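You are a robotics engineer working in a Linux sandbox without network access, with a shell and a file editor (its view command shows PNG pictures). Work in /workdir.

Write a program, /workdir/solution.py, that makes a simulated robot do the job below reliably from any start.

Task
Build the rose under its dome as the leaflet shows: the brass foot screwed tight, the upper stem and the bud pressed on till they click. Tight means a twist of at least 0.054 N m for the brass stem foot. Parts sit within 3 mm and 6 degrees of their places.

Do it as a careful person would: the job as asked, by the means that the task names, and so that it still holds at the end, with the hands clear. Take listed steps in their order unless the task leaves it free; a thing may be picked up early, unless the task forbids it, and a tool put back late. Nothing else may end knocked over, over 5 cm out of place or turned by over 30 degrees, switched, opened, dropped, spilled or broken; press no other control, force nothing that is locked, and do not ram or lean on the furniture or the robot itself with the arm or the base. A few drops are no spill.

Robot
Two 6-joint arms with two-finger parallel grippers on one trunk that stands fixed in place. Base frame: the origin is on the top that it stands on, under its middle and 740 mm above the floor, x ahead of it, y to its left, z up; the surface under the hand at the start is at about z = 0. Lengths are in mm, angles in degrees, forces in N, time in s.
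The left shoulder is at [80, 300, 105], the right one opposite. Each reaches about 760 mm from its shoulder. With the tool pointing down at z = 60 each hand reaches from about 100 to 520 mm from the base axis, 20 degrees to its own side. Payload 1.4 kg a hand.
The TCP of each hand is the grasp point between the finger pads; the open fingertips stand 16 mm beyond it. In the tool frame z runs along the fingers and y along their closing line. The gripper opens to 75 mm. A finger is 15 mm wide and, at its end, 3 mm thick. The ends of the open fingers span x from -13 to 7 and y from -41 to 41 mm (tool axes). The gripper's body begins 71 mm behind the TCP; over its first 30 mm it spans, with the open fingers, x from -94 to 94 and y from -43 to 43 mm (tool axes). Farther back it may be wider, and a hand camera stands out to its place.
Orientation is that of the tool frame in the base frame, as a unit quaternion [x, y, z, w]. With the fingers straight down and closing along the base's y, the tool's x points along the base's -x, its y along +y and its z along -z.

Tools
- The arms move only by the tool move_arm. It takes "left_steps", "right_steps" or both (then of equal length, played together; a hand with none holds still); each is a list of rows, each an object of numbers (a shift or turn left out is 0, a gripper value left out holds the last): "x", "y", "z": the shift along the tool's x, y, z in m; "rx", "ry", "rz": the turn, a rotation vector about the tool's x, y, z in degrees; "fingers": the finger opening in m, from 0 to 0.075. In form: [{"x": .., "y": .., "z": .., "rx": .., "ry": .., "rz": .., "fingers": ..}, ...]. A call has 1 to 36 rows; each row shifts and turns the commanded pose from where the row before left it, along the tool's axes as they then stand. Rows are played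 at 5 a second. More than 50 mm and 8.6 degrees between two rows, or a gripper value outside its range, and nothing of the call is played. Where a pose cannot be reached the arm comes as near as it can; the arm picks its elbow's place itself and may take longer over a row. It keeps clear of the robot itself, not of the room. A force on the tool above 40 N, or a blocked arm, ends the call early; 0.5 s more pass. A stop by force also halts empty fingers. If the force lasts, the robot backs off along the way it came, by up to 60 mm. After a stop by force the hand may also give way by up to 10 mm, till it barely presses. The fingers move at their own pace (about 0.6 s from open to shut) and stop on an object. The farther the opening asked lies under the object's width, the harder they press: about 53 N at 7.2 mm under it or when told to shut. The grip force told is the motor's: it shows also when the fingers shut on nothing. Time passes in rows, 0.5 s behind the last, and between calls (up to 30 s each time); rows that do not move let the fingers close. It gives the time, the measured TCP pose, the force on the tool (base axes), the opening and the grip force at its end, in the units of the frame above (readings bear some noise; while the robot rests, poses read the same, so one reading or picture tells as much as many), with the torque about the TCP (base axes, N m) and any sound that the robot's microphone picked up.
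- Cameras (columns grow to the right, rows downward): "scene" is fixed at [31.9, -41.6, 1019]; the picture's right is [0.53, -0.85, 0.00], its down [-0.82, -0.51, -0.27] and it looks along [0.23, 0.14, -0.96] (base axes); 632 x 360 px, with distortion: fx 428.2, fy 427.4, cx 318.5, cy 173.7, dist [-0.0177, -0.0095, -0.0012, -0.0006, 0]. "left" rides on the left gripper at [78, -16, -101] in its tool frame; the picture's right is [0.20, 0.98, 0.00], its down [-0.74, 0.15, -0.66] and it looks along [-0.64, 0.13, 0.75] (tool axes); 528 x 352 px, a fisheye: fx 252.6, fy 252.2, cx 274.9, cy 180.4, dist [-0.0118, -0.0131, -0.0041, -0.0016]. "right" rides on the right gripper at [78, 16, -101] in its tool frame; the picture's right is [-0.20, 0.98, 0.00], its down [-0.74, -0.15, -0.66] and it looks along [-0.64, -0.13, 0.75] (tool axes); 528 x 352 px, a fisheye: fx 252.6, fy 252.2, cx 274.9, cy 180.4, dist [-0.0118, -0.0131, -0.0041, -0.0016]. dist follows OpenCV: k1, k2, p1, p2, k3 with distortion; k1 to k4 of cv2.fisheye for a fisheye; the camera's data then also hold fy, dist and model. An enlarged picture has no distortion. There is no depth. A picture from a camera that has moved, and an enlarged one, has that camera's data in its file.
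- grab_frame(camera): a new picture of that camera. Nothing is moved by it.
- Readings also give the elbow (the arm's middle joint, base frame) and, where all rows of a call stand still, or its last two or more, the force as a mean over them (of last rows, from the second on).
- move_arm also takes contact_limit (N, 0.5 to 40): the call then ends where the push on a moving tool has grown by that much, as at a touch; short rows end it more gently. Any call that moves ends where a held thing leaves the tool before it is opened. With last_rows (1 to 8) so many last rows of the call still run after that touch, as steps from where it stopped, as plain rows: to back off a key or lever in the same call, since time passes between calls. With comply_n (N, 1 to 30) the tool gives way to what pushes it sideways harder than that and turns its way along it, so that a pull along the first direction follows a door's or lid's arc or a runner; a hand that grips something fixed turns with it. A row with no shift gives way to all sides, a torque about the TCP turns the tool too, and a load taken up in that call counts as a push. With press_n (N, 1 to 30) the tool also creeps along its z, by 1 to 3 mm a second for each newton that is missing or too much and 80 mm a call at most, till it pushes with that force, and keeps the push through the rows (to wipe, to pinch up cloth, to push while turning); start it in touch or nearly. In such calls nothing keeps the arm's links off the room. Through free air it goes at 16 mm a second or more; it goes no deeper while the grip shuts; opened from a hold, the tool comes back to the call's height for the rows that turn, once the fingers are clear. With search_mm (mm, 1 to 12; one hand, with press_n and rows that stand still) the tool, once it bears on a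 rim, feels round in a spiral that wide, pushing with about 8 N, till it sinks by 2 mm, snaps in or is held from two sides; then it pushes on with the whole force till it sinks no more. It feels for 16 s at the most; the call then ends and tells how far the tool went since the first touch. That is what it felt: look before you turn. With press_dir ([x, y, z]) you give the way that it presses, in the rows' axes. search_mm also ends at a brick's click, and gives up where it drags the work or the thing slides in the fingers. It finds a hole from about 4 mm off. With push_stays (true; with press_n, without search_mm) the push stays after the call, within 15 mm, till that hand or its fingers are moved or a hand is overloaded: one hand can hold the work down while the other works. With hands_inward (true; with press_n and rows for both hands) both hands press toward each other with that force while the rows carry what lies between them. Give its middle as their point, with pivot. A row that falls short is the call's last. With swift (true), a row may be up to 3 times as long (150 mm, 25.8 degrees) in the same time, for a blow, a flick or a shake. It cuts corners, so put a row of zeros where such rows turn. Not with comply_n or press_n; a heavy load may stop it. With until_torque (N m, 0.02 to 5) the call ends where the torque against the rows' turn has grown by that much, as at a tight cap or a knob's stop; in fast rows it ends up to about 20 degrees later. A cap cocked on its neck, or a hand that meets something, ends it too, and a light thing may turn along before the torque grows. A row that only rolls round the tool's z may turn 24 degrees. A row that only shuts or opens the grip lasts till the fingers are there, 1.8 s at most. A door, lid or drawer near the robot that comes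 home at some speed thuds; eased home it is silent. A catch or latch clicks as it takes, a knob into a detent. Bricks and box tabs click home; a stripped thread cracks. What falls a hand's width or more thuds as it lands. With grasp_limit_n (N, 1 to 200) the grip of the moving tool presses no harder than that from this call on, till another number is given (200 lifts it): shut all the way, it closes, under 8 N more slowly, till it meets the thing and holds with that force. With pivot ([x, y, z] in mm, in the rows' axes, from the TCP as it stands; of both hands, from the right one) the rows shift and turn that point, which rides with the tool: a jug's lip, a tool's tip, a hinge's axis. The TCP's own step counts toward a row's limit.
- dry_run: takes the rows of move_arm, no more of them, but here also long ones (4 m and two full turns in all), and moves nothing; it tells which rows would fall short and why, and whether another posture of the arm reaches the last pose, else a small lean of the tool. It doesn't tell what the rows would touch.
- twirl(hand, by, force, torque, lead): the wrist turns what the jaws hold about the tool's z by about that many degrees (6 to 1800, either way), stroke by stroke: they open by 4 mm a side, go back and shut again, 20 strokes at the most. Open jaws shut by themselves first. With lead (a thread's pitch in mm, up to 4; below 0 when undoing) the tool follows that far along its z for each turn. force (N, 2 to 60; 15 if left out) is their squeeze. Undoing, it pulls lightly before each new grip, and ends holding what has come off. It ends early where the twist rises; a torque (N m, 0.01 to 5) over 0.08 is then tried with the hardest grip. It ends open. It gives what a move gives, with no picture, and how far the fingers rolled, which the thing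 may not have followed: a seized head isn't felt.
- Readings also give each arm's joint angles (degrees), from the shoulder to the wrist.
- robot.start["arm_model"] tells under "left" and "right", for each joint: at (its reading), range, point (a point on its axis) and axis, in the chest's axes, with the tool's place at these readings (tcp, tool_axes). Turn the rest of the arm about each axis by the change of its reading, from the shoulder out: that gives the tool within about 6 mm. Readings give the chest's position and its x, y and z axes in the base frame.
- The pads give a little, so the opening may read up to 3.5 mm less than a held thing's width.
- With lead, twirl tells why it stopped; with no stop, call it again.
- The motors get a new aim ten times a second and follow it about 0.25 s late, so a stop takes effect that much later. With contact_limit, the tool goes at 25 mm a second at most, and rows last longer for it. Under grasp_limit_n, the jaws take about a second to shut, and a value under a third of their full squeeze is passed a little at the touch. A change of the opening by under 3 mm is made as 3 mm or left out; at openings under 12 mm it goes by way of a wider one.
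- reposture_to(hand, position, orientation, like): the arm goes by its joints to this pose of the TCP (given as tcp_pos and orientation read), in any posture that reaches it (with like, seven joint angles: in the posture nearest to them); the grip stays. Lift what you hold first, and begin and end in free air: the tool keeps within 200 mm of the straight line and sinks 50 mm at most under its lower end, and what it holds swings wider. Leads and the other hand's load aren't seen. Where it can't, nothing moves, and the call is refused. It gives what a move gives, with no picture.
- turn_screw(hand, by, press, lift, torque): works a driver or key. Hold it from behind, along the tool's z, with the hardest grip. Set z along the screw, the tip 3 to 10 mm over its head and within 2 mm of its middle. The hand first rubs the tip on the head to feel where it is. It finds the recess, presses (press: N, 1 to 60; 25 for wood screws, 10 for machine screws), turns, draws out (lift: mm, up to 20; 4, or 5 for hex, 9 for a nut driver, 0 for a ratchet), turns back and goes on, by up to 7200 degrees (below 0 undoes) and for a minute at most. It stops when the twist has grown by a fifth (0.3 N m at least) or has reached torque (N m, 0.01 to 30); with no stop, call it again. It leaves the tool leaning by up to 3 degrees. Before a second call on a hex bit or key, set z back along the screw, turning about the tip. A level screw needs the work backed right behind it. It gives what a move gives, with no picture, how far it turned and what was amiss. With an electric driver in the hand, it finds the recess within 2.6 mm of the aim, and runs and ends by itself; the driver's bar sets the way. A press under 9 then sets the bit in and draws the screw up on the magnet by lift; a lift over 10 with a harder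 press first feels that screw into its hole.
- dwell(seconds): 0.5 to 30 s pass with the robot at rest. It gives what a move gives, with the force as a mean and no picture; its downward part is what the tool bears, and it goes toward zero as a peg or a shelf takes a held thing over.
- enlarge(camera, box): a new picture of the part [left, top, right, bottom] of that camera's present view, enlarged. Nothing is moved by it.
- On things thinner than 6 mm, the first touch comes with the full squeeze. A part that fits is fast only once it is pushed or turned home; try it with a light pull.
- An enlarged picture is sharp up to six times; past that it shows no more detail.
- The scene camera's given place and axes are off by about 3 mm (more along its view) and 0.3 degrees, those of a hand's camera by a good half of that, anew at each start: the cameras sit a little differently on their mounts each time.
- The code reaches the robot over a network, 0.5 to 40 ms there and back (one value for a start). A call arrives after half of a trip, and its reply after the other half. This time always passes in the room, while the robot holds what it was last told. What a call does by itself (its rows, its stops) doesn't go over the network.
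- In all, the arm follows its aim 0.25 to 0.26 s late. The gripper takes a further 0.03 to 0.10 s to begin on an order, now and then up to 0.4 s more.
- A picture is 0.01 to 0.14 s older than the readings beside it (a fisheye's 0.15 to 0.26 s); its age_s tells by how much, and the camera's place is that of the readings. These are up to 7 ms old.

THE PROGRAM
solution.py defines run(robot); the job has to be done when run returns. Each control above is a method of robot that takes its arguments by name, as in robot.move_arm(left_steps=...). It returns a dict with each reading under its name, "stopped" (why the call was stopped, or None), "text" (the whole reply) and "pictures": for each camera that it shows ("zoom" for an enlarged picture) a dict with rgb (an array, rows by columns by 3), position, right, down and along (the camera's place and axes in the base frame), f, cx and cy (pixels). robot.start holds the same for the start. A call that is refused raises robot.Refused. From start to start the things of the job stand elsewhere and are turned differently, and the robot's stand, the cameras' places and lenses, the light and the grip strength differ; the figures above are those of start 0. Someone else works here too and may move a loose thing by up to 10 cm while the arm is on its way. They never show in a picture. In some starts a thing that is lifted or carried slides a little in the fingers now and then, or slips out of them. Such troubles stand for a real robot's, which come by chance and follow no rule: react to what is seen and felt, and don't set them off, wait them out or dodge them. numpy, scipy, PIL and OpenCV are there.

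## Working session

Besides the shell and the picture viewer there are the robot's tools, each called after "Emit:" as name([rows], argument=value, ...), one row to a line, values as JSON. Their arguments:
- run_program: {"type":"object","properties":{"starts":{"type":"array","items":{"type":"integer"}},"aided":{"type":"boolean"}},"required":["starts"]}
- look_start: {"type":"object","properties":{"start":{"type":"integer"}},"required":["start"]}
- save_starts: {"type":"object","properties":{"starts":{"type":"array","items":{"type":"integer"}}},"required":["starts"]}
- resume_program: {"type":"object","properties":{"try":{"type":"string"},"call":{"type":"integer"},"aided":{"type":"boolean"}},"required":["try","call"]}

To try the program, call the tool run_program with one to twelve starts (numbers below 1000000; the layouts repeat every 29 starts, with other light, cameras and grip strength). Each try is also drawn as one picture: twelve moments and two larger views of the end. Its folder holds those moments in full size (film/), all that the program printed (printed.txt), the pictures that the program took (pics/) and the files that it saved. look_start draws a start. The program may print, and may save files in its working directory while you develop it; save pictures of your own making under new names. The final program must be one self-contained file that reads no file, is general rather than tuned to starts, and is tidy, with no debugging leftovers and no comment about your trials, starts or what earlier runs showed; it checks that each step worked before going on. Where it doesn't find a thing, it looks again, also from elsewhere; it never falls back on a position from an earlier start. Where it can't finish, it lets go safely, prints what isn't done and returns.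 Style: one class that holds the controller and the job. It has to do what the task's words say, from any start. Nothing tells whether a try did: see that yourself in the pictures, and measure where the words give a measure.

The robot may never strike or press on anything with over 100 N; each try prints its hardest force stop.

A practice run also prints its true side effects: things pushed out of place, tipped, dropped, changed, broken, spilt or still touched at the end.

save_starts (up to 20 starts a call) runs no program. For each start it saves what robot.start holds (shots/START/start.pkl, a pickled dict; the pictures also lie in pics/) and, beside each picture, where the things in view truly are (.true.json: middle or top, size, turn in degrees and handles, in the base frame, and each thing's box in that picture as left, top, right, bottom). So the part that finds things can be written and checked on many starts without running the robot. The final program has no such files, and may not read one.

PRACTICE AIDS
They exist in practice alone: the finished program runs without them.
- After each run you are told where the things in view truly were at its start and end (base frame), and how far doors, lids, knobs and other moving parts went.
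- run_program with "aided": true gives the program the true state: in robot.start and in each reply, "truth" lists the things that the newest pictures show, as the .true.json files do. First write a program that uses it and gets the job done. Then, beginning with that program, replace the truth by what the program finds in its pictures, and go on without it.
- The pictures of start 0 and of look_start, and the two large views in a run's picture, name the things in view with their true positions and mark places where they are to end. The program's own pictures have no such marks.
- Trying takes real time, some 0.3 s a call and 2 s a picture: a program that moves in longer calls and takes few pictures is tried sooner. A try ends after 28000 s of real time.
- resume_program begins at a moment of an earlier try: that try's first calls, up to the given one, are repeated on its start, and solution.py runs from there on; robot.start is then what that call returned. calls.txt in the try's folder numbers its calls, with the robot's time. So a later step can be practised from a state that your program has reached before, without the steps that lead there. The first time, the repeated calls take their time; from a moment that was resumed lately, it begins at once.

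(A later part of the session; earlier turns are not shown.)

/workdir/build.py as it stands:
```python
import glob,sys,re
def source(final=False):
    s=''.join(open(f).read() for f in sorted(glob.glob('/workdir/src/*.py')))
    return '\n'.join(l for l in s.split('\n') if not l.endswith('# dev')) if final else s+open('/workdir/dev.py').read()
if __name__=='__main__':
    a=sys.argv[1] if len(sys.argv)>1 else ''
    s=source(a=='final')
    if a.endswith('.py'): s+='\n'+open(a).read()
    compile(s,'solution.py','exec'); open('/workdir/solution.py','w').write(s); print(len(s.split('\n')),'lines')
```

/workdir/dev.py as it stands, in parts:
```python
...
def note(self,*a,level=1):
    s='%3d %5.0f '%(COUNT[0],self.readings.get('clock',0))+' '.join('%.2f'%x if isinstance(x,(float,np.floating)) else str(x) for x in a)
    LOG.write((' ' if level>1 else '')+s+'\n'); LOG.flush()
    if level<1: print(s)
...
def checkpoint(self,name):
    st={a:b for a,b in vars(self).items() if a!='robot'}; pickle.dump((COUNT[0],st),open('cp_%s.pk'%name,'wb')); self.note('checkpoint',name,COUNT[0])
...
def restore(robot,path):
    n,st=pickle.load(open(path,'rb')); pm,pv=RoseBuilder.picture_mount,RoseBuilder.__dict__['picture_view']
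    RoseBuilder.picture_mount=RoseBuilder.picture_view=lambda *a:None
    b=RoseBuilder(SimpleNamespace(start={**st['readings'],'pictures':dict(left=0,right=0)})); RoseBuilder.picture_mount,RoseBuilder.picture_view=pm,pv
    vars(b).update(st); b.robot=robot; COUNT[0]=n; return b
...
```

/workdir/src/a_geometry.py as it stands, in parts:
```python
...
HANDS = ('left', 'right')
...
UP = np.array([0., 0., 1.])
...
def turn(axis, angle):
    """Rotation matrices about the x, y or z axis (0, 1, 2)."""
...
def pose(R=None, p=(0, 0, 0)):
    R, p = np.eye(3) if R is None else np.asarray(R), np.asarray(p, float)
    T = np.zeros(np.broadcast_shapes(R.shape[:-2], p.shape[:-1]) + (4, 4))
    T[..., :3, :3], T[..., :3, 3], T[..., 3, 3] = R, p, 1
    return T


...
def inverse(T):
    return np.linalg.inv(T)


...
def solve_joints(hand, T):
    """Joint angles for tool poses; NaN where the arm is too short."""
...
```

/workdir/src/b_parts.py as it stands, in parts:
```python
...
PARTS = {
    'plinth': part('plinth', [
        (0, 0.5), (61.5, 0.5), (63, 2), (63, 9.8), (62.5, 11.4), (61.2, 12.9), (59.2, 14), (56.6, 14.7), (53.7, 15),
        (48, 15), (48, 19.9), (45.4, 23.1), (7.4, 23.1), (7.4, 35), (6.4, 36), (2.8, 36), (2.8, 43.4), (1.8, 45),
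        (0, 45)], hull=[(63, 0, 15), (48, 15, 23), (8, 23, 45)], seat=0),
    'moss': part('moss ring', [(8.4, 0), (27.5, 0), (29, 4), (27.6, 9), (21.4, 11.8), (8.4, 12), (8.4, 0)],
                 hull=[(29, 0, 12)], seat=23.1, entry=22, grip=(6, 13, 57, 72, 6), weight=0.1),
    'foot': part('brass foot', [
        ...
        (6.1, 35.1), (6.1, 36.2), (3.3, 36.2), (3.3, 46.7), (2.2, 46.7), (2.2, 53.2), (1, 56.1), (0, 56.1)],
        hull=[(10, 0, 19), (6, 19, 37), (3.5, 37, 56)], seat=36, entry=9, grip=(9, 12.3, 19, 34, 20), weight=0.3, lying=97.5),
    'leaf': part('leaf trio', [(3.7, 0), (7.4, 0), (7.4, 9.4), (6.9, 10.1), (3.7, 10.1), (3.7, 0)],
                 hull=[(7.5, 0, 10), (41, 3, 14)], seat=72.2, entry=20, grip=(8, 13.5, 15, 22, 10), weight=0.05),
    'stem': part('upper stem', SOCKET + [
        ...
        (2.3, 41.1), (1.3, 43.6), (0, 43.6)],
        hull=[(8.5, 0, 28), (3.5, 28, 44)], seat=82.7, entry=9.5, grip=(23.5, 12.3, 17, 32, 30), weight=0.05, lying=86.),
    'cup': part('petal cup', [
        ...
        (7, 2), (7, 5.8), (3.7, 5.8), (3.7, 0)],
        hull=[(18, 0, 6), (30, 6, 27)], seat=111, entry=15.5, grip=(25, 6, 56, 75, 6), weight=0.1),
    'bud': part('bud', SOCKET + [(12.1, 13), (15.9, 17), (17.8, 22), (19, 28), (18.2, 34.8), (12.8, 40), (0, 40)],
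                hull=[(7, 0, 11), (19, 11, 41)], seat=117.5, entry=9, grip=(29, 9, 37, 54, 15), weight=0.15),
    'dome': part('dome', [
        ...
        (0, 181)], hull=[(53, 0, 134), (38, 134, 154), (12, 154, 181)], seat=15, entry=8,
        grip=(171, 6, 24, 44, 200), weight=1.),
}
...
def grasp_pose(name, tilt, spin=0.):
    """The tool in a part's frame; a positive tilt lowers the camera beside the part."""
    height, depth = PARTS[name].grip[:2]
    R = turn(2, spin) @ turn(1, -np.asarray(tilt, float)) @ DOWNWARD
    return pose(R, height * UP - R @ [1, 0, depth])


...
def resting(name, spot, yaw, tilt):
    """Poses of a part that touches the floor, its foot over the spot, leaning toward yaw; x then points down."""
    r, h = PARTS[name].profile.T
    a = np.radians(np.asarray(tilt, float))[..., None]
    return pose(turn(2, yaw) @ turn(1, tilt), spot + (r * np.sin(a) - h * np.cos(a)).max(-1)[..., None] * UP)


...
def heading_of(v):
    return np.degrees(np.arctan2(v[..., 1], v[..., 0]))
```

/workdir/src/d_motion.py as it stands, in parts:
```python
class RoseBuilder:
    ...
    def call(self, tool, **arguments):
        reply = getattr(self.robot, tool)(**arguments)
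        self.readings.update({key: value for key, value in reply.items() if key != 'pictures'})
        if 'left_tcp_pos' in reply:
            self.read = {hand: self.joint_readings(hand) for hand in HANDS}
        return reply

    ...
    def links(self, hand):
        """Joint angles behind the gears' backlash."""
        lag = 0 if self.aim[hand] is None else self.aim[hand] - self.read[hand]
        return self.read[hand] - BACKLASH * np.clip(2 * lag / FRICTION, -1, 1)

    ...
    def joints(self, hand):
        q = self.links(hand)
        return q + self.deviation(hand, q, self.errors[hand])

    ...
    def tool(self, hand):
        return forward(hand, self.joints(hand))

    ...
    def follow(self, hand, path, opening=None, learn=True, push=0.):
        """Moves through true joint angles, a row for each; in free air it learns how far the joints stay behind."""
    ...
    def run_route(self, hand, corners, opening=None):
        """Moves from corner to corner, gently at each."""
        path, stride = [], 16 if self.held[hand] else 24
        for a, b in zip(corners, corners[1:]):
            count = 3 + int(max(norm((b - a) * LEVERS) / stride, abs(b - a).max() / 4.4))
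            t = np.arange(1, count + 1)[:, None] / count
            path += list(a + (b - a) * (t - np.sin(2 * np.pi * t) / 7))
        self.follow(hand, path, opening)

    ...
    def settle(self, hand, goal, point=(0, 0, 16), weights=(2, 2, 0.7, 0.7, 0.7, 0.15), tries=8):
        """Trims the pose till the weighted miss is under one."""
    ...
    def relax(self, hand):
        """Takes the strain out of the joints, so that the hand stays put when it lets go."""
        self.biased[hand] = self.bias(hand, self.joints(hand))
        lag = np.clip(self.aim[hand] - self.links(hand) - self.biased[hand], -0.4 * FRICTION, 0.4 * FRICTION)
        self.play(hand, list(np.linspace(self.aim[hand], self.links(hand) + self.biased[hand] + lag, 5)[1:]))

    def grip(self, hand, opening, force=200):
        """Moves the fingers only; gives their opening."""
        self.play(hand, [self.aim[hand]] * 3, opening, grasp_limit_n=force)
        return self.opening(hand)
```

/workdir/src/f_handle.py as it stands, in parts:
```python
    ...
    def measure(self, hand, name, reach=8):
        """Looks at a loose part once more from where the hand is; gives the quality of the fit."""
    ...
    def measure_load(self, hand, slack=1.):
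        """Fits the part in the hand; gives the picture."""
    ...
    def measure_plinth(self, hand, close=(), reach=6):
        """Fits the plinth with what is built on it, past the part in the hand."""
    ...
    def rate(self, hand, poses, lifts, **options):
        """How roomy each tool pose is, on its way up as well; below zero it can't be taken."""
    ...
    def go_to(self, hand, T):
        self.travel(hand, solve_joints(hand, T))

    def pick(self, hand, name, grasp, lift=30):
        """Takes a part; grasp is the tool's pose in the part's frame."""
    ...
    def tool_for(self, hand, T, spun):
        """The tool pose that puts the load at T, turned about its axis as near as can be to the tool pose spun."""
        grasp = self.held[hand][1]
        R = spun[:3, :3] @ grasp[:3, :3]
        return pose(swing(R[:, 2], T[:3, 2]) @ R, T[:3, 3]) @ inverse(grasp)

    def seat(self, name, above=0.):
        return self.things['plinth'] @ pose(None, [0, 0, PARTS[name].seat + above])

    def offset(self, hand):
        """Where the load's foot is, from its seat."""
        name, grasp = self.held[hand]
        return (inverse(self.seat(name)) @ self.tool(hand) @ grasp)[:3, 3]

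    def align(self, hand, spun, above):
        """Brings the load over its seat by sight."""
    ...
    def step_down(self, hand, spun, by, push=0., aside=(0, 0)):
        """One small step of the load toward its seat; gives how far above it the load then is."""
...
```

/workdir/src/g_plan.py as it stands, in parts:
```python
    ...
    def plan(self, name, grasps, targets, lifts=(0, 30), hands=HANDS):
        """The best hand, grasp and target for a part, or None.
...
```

View /workdir/tmp/m1.png

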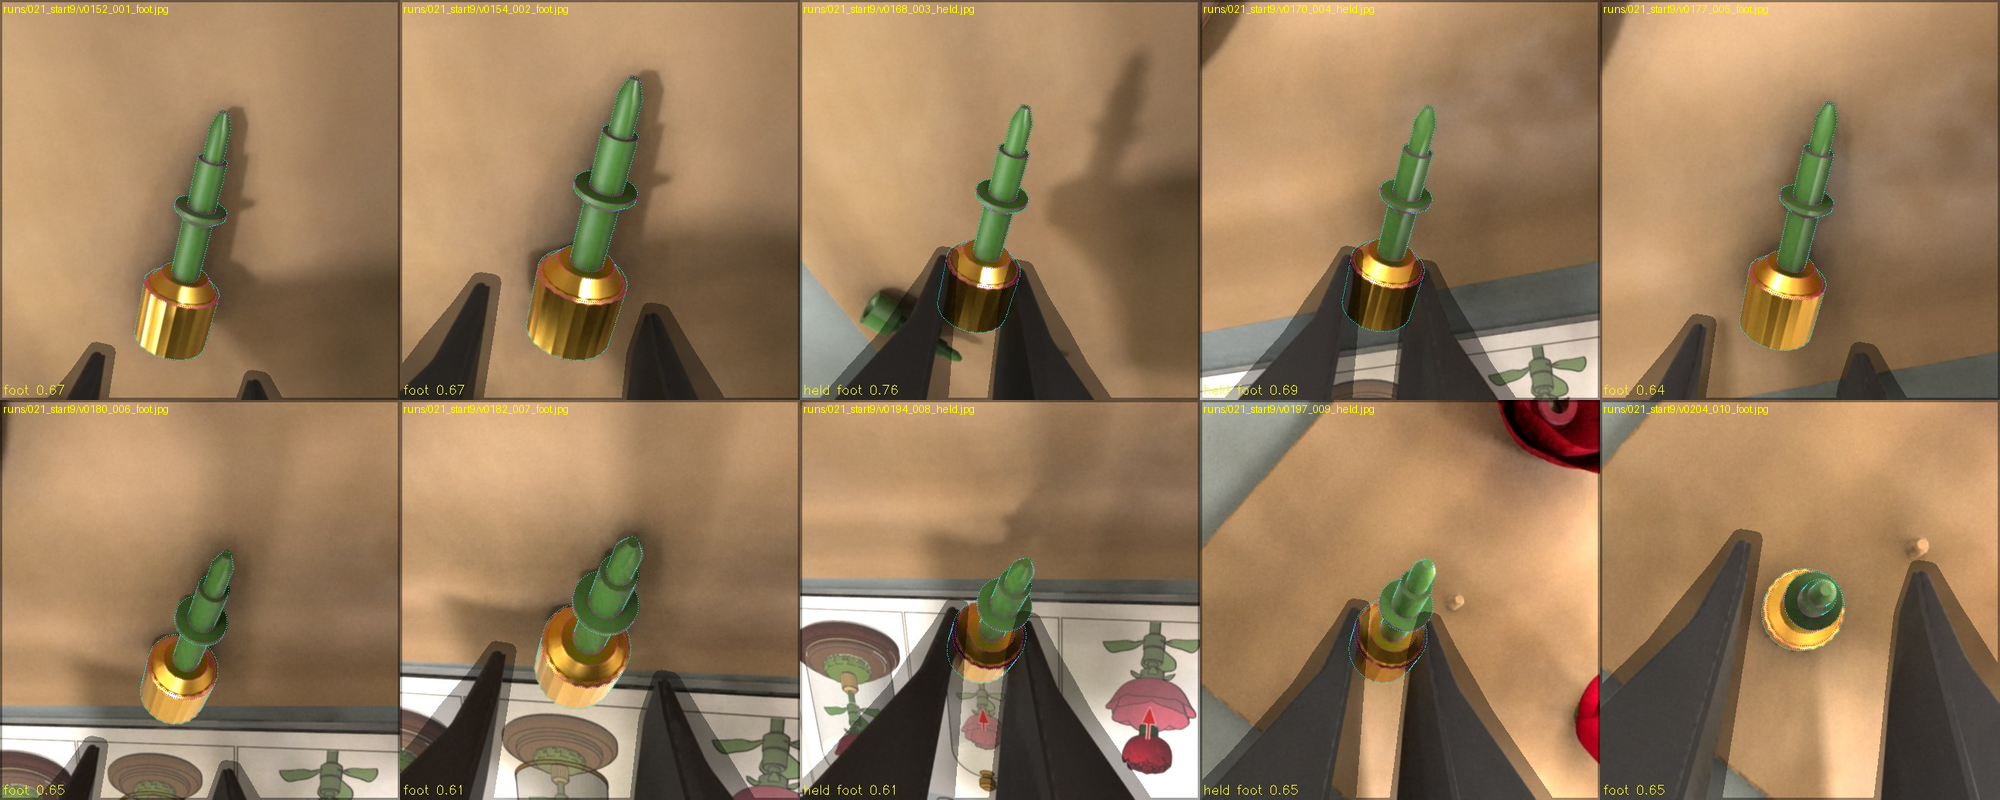

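```bash
cd /workdir; cat >> src/g_plan.py <<'E'

    def plan_mounting(self, name, hands=HANDS):
        """Takes an upright part from above and brings it to its seat."""
        shape, spins = PARTS[name], np.arange(0, 360, 10)
        grasps = [(tilt, spins, 0.3 * abs(tilt - shape.tilts[0])) for tilt in shape.tilts]
        targets = self.seat(name) @ pose(turn(2, spins)), np.zeros(len(spins))
        return self.plan(name, grasps, targets, (0, shape.entry + 14), hands)
E
python - <<'E'
p='/workdir/src/b_parts.py'; s=open(p).read()
s=s.replace("grip=(6, 13, 57, 72, 6), weight=0.1","grip=(6, 13, 57, 72, 6), weight=0.1, tilts=(0, 6, 12)")
s=s.replace("weight=0.3, lying","weight=0.3, tilts=(0, 6, 12), lying")
s=s.replace("grip=(8, 13.5, 15, 22, 10), weight=0.05","grip=(8, 13.5, 15, 22, 10), weight=0.05, tilts=(0, 6, 12, 18)")
s=s.replace("weight=0.05, lying","weight=0.05, tilts=(6, 0, 12, 18, 24), lying")
s=s.replace("grip=(25, 6, 56, 75, 6), weight=0.1","grip=(25, 6, 56, 75, 6), weight=0.1, tilts=(0, 6, 12, 18, 24, 30)")
s=s.replace("grip=(29, 9, 37, 54, 15), weight=0.15","grip=(29, 9, 37, 54, 15), weight=0.15, tilts=(18, 12, 24, 30, 36)")
s=s.replace("weight=1.)","weight=1., tilts=(45, 37, 53, 61, 69))")
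open(p,'w').write(s)
E
cat > x7.py <<'E'
def run(robot):
    b=restore(robot,'/workdir/runs/021_start9/cp_stood.pk'); n='foot'
    try:
        b.things[n]=pose(None,b.things[n][:3,3])
        p=b.plan_mounting(n); h=p.hand
        b.pick(h,n,p.grasp); b.go_to(h,b.tool_for(h,b.seat(n,24),p.tool)); b.align(h,p.tool,14); b.checkpoint('over')
        last=99
        for k in range(9):
            z=b.step_down(h,p.tool,2)
        b.measure_plinth(h,[b.measure_load(h,.5)]); print(b.offset(h),b.joints(h)); b.checkpoint('onstud')
    except Exception: traceback.print_exc(file=sys.stdout)
E
python build.py x7.py
```

```text
1291 lines
```

Emit:
resume_program(try="021_start9", call=204)

```text
start 9: the program ran to its end; ended at 562 s after 37 calls; force stops 0; side effects: dm foot is still touched; picture: runs/022_start9/film.png
truly, at the start (base frame, mm): round plinth middle [310.0, 50.0, 32.0], turned -90.0 degrees; moss ring middle [269.0, 157.0, 15.0], turned -178.0 degrees; leaf trio middle [240.0, 292.0, 16.0], turned -165.0 degrees; petal cup middle [416.0, 207.0, 23.0], turned 75.0 degrees; clear dome middle [412.0, -85.0, 100.0], turned -90.0 degrees; brass stem foot middle [292.0, -71.0, 16.0], turned 132.0 degrees; upper stem middle [234.0, -138.0, 17.0], turned -164.0 degrees; inner bud middle [334.0, 282.0, 29.0], turned -89.0 degrees; rose dome board middle [340.0, 50.0, 9.0], turned -90.0 degrees; rose dome leaflet middle [607.0, 55.0, 133.0], turned -91.0 degrees; kraft stock box middle [688.0, 404.0, 23.0], turned -88.0 degrees; kraft stock box middle [688.0, 496.0, 23.0], turned -94.0 degrees; kraft stock box middle [688.0, 588.0, 23.0], turned -87.0 degrees
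truly, at the end (base frame, mm): round plinth middle [310.0, 49.0, 32.0], turned -90.0 degrees; moss ring middle [310.0, 50.0, 38.0], turned 169.0 degrees; leaf trio middle [240.0, 292.0, 16.0], turned -165.0 degrees; petal cup middle [416.0, 207.0, 23.0], turned 75.0 degrees; clear dome middle [412.0, -85.0, 100.0], turned -90.0 degrees; brass stem foot middle [310.0, 49.0, 77.0], turned 108.0 degrees; upper stem middle [234.0, -138.0, 17.0], turned -164.0 degrees; inner bud middle [334.0, 282.0, 29.0], turned -89.0 degrees; rose dome board middle [340.0, 50.0, 9.0], turned -90.0 degrees; rose dome leaflet middle [607.0, 55.0, 133.0], turned -91.0 degrees
204   486 plan foot ('left', np.float64(13.8), 'tilt 0 pick 29.7 place 26.0 pen 0.0', array([311.44,  54.24,  44.95]), array([0.01, 0.01, 1.  ]))
213   508 gripped foot 17.90 16.90 miss [-0.34 -0.03 -0.36]
218   518 offset foot [-0.7  -0.56 22.84] 0.60
227   535 offset foot [-0.12  0.95 12.75] 0.44
230   538 offset foot [ 0.03  0.2  12.68] 0.67
231   541   down foot push 0.00 [-0.95 -0.09  9.95] ft [1.0, 0.4, 1.3] w 17.60
232   544   down foot push 0.00 [-0.37 -0.16  7.14] ft [0.5, 0.2, 1.2] w 17.60
233   546   down foot push 0.00 [0.59 0.04 6.9 ] ft [1.0, -1.1, 0.2] w 17.60
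234   549   down foot push 0.00 [0.28 0.28 6.5 ] ft [-3.7, 2.7, -0.2] w 17.60
235   551   down foot push 0.00 [0.47 0.2  6.41] ft [-3.3, 2.2, 0.3] w 17.60
236   554   down foot push 0.00 [0.56 0.43 6.32] ft [-3.6, 2.0, 0.0] w 17.60
237   556   down foot push 0.00 [0.45 0.33 6.22] ft [-2.2, 2.1, 0.7] w 17.60
238   559   down foot push 0.00 [0.18 0.68 3.66] ft [-0.3, -0.2, 1.1] w 17.40
239   561   down foot push 0.00 [-0.61  0.2   3.47] ft [-2.9, 3.6, 1.2] w 17.40
[0.05 0.21 4.76] [39.53 25.19 86.09 68.32 89.5  40.04]
```

```bash
cd /workdir; grep -n "TEXT\|load\|base" runs/022_start9/dev.log | cut -c1-220 | tail -8; cat > x8.py <<'E'
def run(robot):
    b=restore(robot,'/workdir/runs/022_start9/cp_onstud.pk'); n='foot'; h='left'
    try:
        for k in range(4):
            r=b.call('twirl',hand=h,by=720,force=15,torque=0.07,lead=1.0)
            print([l for l in r['text'].split('\n') if not l.startswith(('right','chest','truth'))])
            b.aim[h]=b.read[h]; b.resting[h]=False
            b.measure_plinth(h,[b.measure_load(h,1)]); print(b.offset(h),b.joints(h))
    except Exception: traceback.print_exc(file=sys.stdout)
E
python build.py x8.py
```

```text
6:217   518 load foot 0.68 [ 1.06 -0.59 20.83] [ 0. -0. -1.] shift [-0.01 -0.03 -0.05]
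7:218   518 base 0.71 [311.24  53.79   8.68] [0.   0.01 1.  ] shift [ 0.02 -0.26 -0.27]
9:226   535 load foot 0.68 [ 0.88 -0.48 21.34] [-0.01 -0.   -1.  ] shift [-0.18  0.1   0.5 ]
10:227   535 base 0.68 [311.28  52.93   9.1 ] [0.   0.01 1.  ] shift [ 0.04 -0.87  0.42]
12:229   538 load foot 0.68 [ 0.55 -0.39 21.93] [-0.01 -0.   -1.  ] shift [-0.33  0.09  0.6 ]
13:230   538 base 0.69 [311.26  52.9    9.12] [0.   0.01 1.  ] shift [-0.02 -0.03  0.02]
25:240   561 load foot 0.70 [ 0.52 -0.31 20.92] [ 0.   -0.01 -1.  ] shift [-0.03  0.07 -1.01]
26:241   561 base 0.67 [310.61  53.04   8.84] [0.   0.01 1.  ] shift [-0.65  0.14 -0.27]
1289 lines
```

Emit:
resume_program(try="022_start9", call=241)

```text
start 9: the program ran to its end; ended at 705 s after 16 calls; force stops 0; side effects: dm base is still touched; picture: runs/023_start9/film.png
truly, at the start (base frame, mm): round plinth middle [310.0, 50.0, 32.0], turned -90.0 degrees; moss ring middle [269.0, 157.0, 15.0], turned -178.0 degrees; leaf trio middle [240.0, 292.0, 16.0], turned -165.0 degrees; petal cup middle [416.0, 207.0, 23.0], turned 75.0 degrees; clear dome middle [412.0, -85.0, 100.0], turned -90.0 degrees; brass stem foot middle [292.0, -71.0, 16.0], turned 132.0 degrees; upper stem middle [234.0, -138.0, 17.0], turned -164.0 degrees; inner bud middle [334.0, 282.0, 29.0], turned -89.0 degrees; rose dome board middle [340.0, 50.0, 9.0], turned -90.0 degrees; rose dome leaflet middle [607.0, 55.0, 133.0], turned -91.0 degrees; kraft stock box middle [688.0, 404.0, 23.0], turned -88.0 degrees; kraft stock box middle [688.0, 496.0, 23.0], turned -94.0 degrees; kraft stock box middle [688.0, 588.0, 23.0], turned -87.0 degrees
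truly, at the end (base frame, mm): round plinth middle [311.0, 52.0, 32.0], turned -97.0 degrees; moss ring middle [312.0, 51.0, 38.0], turned 143.0 degrees; leaf trio middle [240.0, 292.0, 16.0], turned -165.0 degrees; petal cup middle [416.0, 207.0, 23.0], turned 75.0 degrees; clear dome middle [412.0, -85.0, 100.0], turned -90.0 degrees; brass stem foot middle [311.0, 52.0, 77.0], turned 86.0 degrees; upper stem middle [234.0, -138.0, 17.0], turned -164.0 degrees; inner bud middle [334.0, 282.0, 29.0], turned -89.0 degrees; rose dome board middle [340.0, 50.0, 9.0], turned -90.0 degrees; rose dome leaflet middle [607.0, 55.0, 133.0], turned -91.0 degrees
['clock: 572.9', 'left_tcp_pos: [308.3, 51.0, 73.0]', 'left_orientation: [0.045, 0.998, -0.031, -0.022]', 'left_ft_force: [-0.2, 0.1, 0.4]', 'left_mean force: [0.22, 0.12, 0.12]', 'left_moment: [0.08, -0.01, -0.05]', 'left_grip_width: 28.3', 'left_gripper_force: 0.1', 'left_joint angles: [39.0, 26.0, 0.0, 84.8, 69.1, 85.5, 33.9]', 'left_elbow: [166.2, 213.9, 341.9]', 'fingers rolled: 6.0', 'strokes: 2', 'stopped: the twist at the wrist rose to the torque asked for']
[ 0.41 -0.03  3.94] [40.04 25.96 84.95 68.63 89.66 30.7 ]
['clock: 586.8', 'left_tcp_pos: [307.2, 54.0, 72.6]', 'left_orientation: [0.131, 0.991, -0.031, -0.019]', 'left_ft_force: [0.1, 0.1, 0.1]', 'left_mean force: [0.94, -0.54, 0.38]', 'left_moment: [0.04, 0.0, -0.04]', 'left_grip_width: 28.3', 'left_gripper_force: 0.1', 'left_joint angles: [39.8, 26.2, 0.0, 84.5, 69.2, 85.9, 24.8]', 'left_elbow: [165.0, 212.0, 342.0]', 'fingers rolled: 6.0', 'strokes: 2', 'stopped: the twist at the wrist rose to the torque asked for']
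[0.28 0.   4.14] [40.9  26.15 84.61 68.72 89.97 21.63]
['clock: 633.3', 'left_tcp_pos: [302.8, 57.7, 58.5]', 'left_orientation: [0.58, 0.814, -0.027, -0.008]', 'left_ft_force: [-0.9, 1.6, 0.1]', 'left_mean force: [-0.95, 1.14, -0.23]', 'left_moment: [0.01, -0.04, -0.08]', 'left_grip_width: 75.0', 'left_gripper_force: 0.0', 'left_joint angles: [46.5, 26.0, 0.0, 87.6, 66.7, 86.8, -24.5]', 'left_elbow: [153.0, 202.2, 342.1]', 'fingers rolled: 6.0', 'strokes: 2', 'stopped: the twist at the wrist rose to the torque asked for']
[ -0.14   0.82 -12.74] [ 47.5   25.91  87.7   66.24  90.92 -27.68]
['clock: 703.3', 'left_tcp_pos: [303.4, 58.1, 47.9]', 'left_orientation: [0.994, 0.106, -0.015, 0.0]', 'left_ft_force: [0.3, -0.1, 4.0]', 'left_mean force: [0.44, -0.54, 4.28]', 'left_moment: [-0.05, 0.1, -0.01]', 'left_grip_width: 74.5', 'left_gripper_force: 0.0', 'left_joint angles: [50.7, 13.9, 0.0, 106.4, 60.6, 88.6, -117.1]', 'left_elbow: [113.0, 235.1, 361.0]', 'fingers rolled: 6.0', 'strokes: 3']
[ -1.55   0.06 -18.87] [  51.75   13.81  106.55   60.08   92.71 -120.29]
```

```bash
cd /workdir; cat >> src/f_handle.py <<'E'

    # ---- Screwing ----

    def circle(self, hand, start, end, height, tilt, push=0., sink=0., stride=4.):
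        """Swings the tool about the foot's axis from one spin to another."""
        count = 4 + int(abs(end - start) / stride)
        t = eased(count)
        poses = self.seat('foot') @ pose(None, (height - sink * t)[:, None] * UP) @ grasp_pose('foot', tilt, start + (end - start) * t)
        self.follow(hand, solve_joints(hand, poses), learn=not self.held[hand], push=push)
        return poses[-1]
E
cat >> src/a_geometry.py <<'E'


def eased(count):
    """Fractions of a way that begins and ends gently."""
    t = np.arange(1, count + 1) / count
    return t - np.sin(2 * np.pi * t) / 7
E
python - <<'E'
p='/workdir/src/d_motion.py'; s=open(p).read()
s=s.replace('''            t = np.arange(1, count + 1)[:, None] / count
            path += list(a + (b - a) * (t - np.sin(2 * np.pi * t) / 7))''','''            path += list(a + (b - a) * eased(count)[:, None])''')
open(p,'w').write(s)
E
cat > x8.py <<'E'
def tr(b,*ns): return ' '.join('%s %s yaw %s tilt %s'%(n,b.truth[n]['centre'],b.truth[n]['yaw'],b.truth[n]['tilt']) for n in ns)
def run(robot):
    b=restore(robot,'/workdir/runs/022_start9/cp_onstud.pk'); n='foot'; h='left'
    try:
        spins=np.arange(-180,180,10.); s=b.rate(h,b.seat(n,2)@grasp_pose(n,0,spins),(0,),opening=30,load=None,ignore=[n,'moss','plinth']); print(spins[s>8])
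        now=heading_of(-b.tool(h)[:3,0]); print('now',now); lo,hi=spins[s>8].min(),spins[s>8].max(); z=4.
        for k in range(13):
            T=b.circle(h,now,lo,z,0,push=3,sink=(now-lo)/360)
            lag=b.aim[h]-b.links(h)-b.biased[h]
            b.note('stroke',now-lo,'miss',b.tool(h)[:3,3]-T[:3,3],'lag',lag,'M',b.readings[h+'_moment'],'F',b.readings[h+'_ft_force'],level=0)
            G=b.held[h][1]; b.things[n]=b.tool(h)@G; b.held[h]=None; b.relax(h); b.grip(h,30)
            b.circle(h,lo,hi,z,0,stride=7); now=hi
            b.measure_plinth(h); b.things[n]=b.seat(n,z); b.measure(h,n,3); z=(inverse(b.seat(n))@b.things[n])[2,3]
            b.note('   z',(inverse(b.seat(n))@b.things[n])[:3,3],tr(b,'foot','plinth'),level=0)
            b.settle(h,b.seat(n,z)@grasp_pose(n,0,hi)); w=b.grip(h,0,12); b.held[h]=n,inverse(b.tool(h))@b.things.pop(n)
            b.checkpoint('s%d'%k)
    except Exception: traceback.print_exc(file=sys.stdout)
E
python build.py x8.py
```

```text
1312 lines
```

Emit:
resume_program(try="022_start9", call=241, aided=true)

```text
start 9: the program ran to its end; ended at 835 s after 81 calls; force stops 0; side effects: none; picture: runs/024_start9/film.png
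truly, at the start (base frame, mm): round plinth middle [310.0, 50.0, 32.0], turned -90.0 degrees; moss ring middle [269.0, 157.0, 15.0], turned -178.0 degrees; leaf trio middle [240.0, 292.0, 16.0], turned -165.0 degrees; petal cup middle [416.0, 207.0, 23.0], turned 75.0 degrees; clear dome middle [412.0, -85.0, 100.0], turned -90.0 degrees; brass stem foot middle [292.0, -71.0, 16.0], turned 132.0 degrees; upper stem middle [234.0, -138.0, 17.0], turned -164.0 degrees; inner bud middle [334.0, 282.0, 29.0], turned -89.0 degrees; rose dome board middle [340.0, 50.0, 9.0], turned -90.0 degrees; rose dome leaflet middle [607.0, 55.0, 133.0], turned -91.0 degrees; kraft stock box middle [688.0, 404.0, 23.0], turned -88.0 degrees; kraft stock box middle [688.0, 496.0, 23.0], turned -94.0 degrees; kraft stock box middle [688.0, 588.0, 23.0], turned -87.0 degrees
truly, at the end (base frame, mm): round plinth middle [314.0, 52.0, 32.0], turned -90.0 degrees; moss ring middle [313.0, 52.0, 38.0], turned 169.0 degrees; leaf trio middle [240.0, 292.0, 16.0], turned -165.0 degrees; petal cup middle [416.0, 207.0, 23.0], turned 75.0 degrees; clear dome middle [412.0, -85.0, 100.0], turned -90.0 degrees; brass stem foot middle [314.0, 52.0, 73.0], turned 101.0 degrees; upper stem middle [234.0, -138.0, 17.0], turned -164.0 degrees; inner bud middle [334.0, 282.0, 29.0], turned -89.0 degrees; rose dome board middle [340.0, 50.0, 9.0], turned -90.0 degrees; rose dome leaflet middle [607.0, 55.0, 133.0], turned -91.0 degrees
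 yaw -49.0 tilt 0 plinth [310.0, 50.0, 32.0] yaw -90.0 tilt 0
254   610 stroke 230.00 miss [ 1.11 -0.44 -0.29] lag [-0.62 -0.45 -0.11  0.   -0.73 -1.15] M [0.09, -0.06, 0.04] F [1.2, -2.4, 2.9]
260   626    z [ 0.04 -0.01  3.61] foot [310.0, 50.0, 76.0] yaw 88.0 tilt 0 plinth [310.0, 50.0, 32.0] yaw -90.0 tilt 0
267   653 stroke 230.00 miss [ 0.44 -0.61 -0.28] lag [-0.66 -0.39 -0.13 -0.16 -0.54 -1.06] M [0.02, -0.04, 0.07] F [2.0, -2.3, 2.5]
273   668    z [0.13 0.11 2.69] foot [310.0, 49.0, 75.0] yaw -138.0 tilt 0 plinth [310.0, 49.0, 32.0] yaw -90.0 tilt 0
279   693 stroke 230.00 miss [ 0.54 -0.87  0.02] lag [-0.73 -0.48  0.11 -0.41 -0.57 -1.16] M [0.09, 0.13, 0.07] F [4.6, -4.8, 3.2]
285   708    z [ 0.11 -0.    2.21] foot [310.0, 49.0, 75.0] yaw -2.0 tilt 0 plinth [310.0, 49.0, 32.0] yaw -90.0 tilt 0
289   728 stroke 230.00 miss [ 1.61 -0.29  0.12] lag [-0.83 -0.53  0.19 -0.49  0.11 -1.34] M [0.05, 0.02, 0.02] F [1.9, -4.0, 2.3]
295   744    z [ 0.33 -0.14  1.68] foot [310.0, 49.0, 74.0] yaw 133.0 tilt 0 plinth [310.0, 49.0, 32.0] yaw -90.0 tilt 0
300   766 stroke 230.00 miss [ 1.33 -0.18  0.26] lag [-0.92 -0.16 -0.27 -0.14  0.05 -1.21] M [0.01, 0.04, 0.02] F [2.0, -2.0, 1.8]
306   781    z [-0.01  0.03  1.05] foot [310.0, 49.0, 74.0] yaw -94.0 tilt 0 plinth [310.0, 49.0, 32.0] yaw -90.0 tilt 0
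310   801 stroke 230.00 miss [ 0.27 -0.5  -0.26] lag [-0.97 -0.19 -0.29 -0.1   0.34 -2.14] M [-0.02, -0.1, 0.19] F [2.8, -4.6, 2.2]
316   816    z [0.08 0.23 0.25] foot [311.0, 49.0, 73.0] yaw 101.0 tilt 0 plinth [311.0, 49.0, 32.0] yaw -91.0 tilt 0
Traceback (most recent call last):
  File "solution.py", line 1302, in run
    T=b.circle(h,now,lo,z,0,push=3,sink=(now-lo)/360)
  File "solution.py", line 1173, in circle
    self.follow(hand, solve_joints(hand, poses), learn=not self.held[hand], push=push)
    ~~~~~~~~~~~^^^^^^^^^^^^^^^^^^^^^^^^^^^^^^^^^^^^^^^^^^^^^^^^^^^^^^^^^^^^^^^^^^^^^^^
  File "solution.py", line 1289, in follow
    dirs=self.lead(hand,path)[1]; q0=self.links(hand); r=_follow(self,hand,path,*a,**k)
                                                         ~~~~~~~^^^^^^^^^^^^^^^^^^^^^^^
  File "solution.py", line 787, in follow
    text = self.play(hand, aims, opening)
  File "solution.py", line 752, in play
    raise RuntimeError('the %s arm was stopped: %s' % (hand, reply['stopped'] or 'out of reach'))
RuntimeError: the left arm was stopped: stopped in row 9 (left hand): the held thing left the tool; the commanded pose is now the measured one
```

```bash
cd /workdir; ls; wc -l src/*.py dev.py lab.py build.py x*.py
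```

```text
base.py
build.py
dev.py
exp.py
fit.py
lab.py
mont.py
off.py
pics
runs
see.py
shots
solution.py
src
start0
t1.py
t2.py
t3.py
tmp
views.py
vis.py
x1.py
x2.py
x3.py
x4.py
x5.py
x6.py
x7.py
x8.py
  230 src/a_geometry.py
   88 src/b_parts.py
  223 src/c_vision.py
  321 src/d_motion.py
  152 src/e_look.py
  160 src/f_handle.py
   58 src/g_plan.py
   61 dev.py
   71 lab.py
    9 build.py
   18 x1.py
   13 x2.py
   13 x3.py
   15 x4.py
   13 x5.py
   12 x6.py
   11 x7.py
   17 x8.py
 1485 total
```

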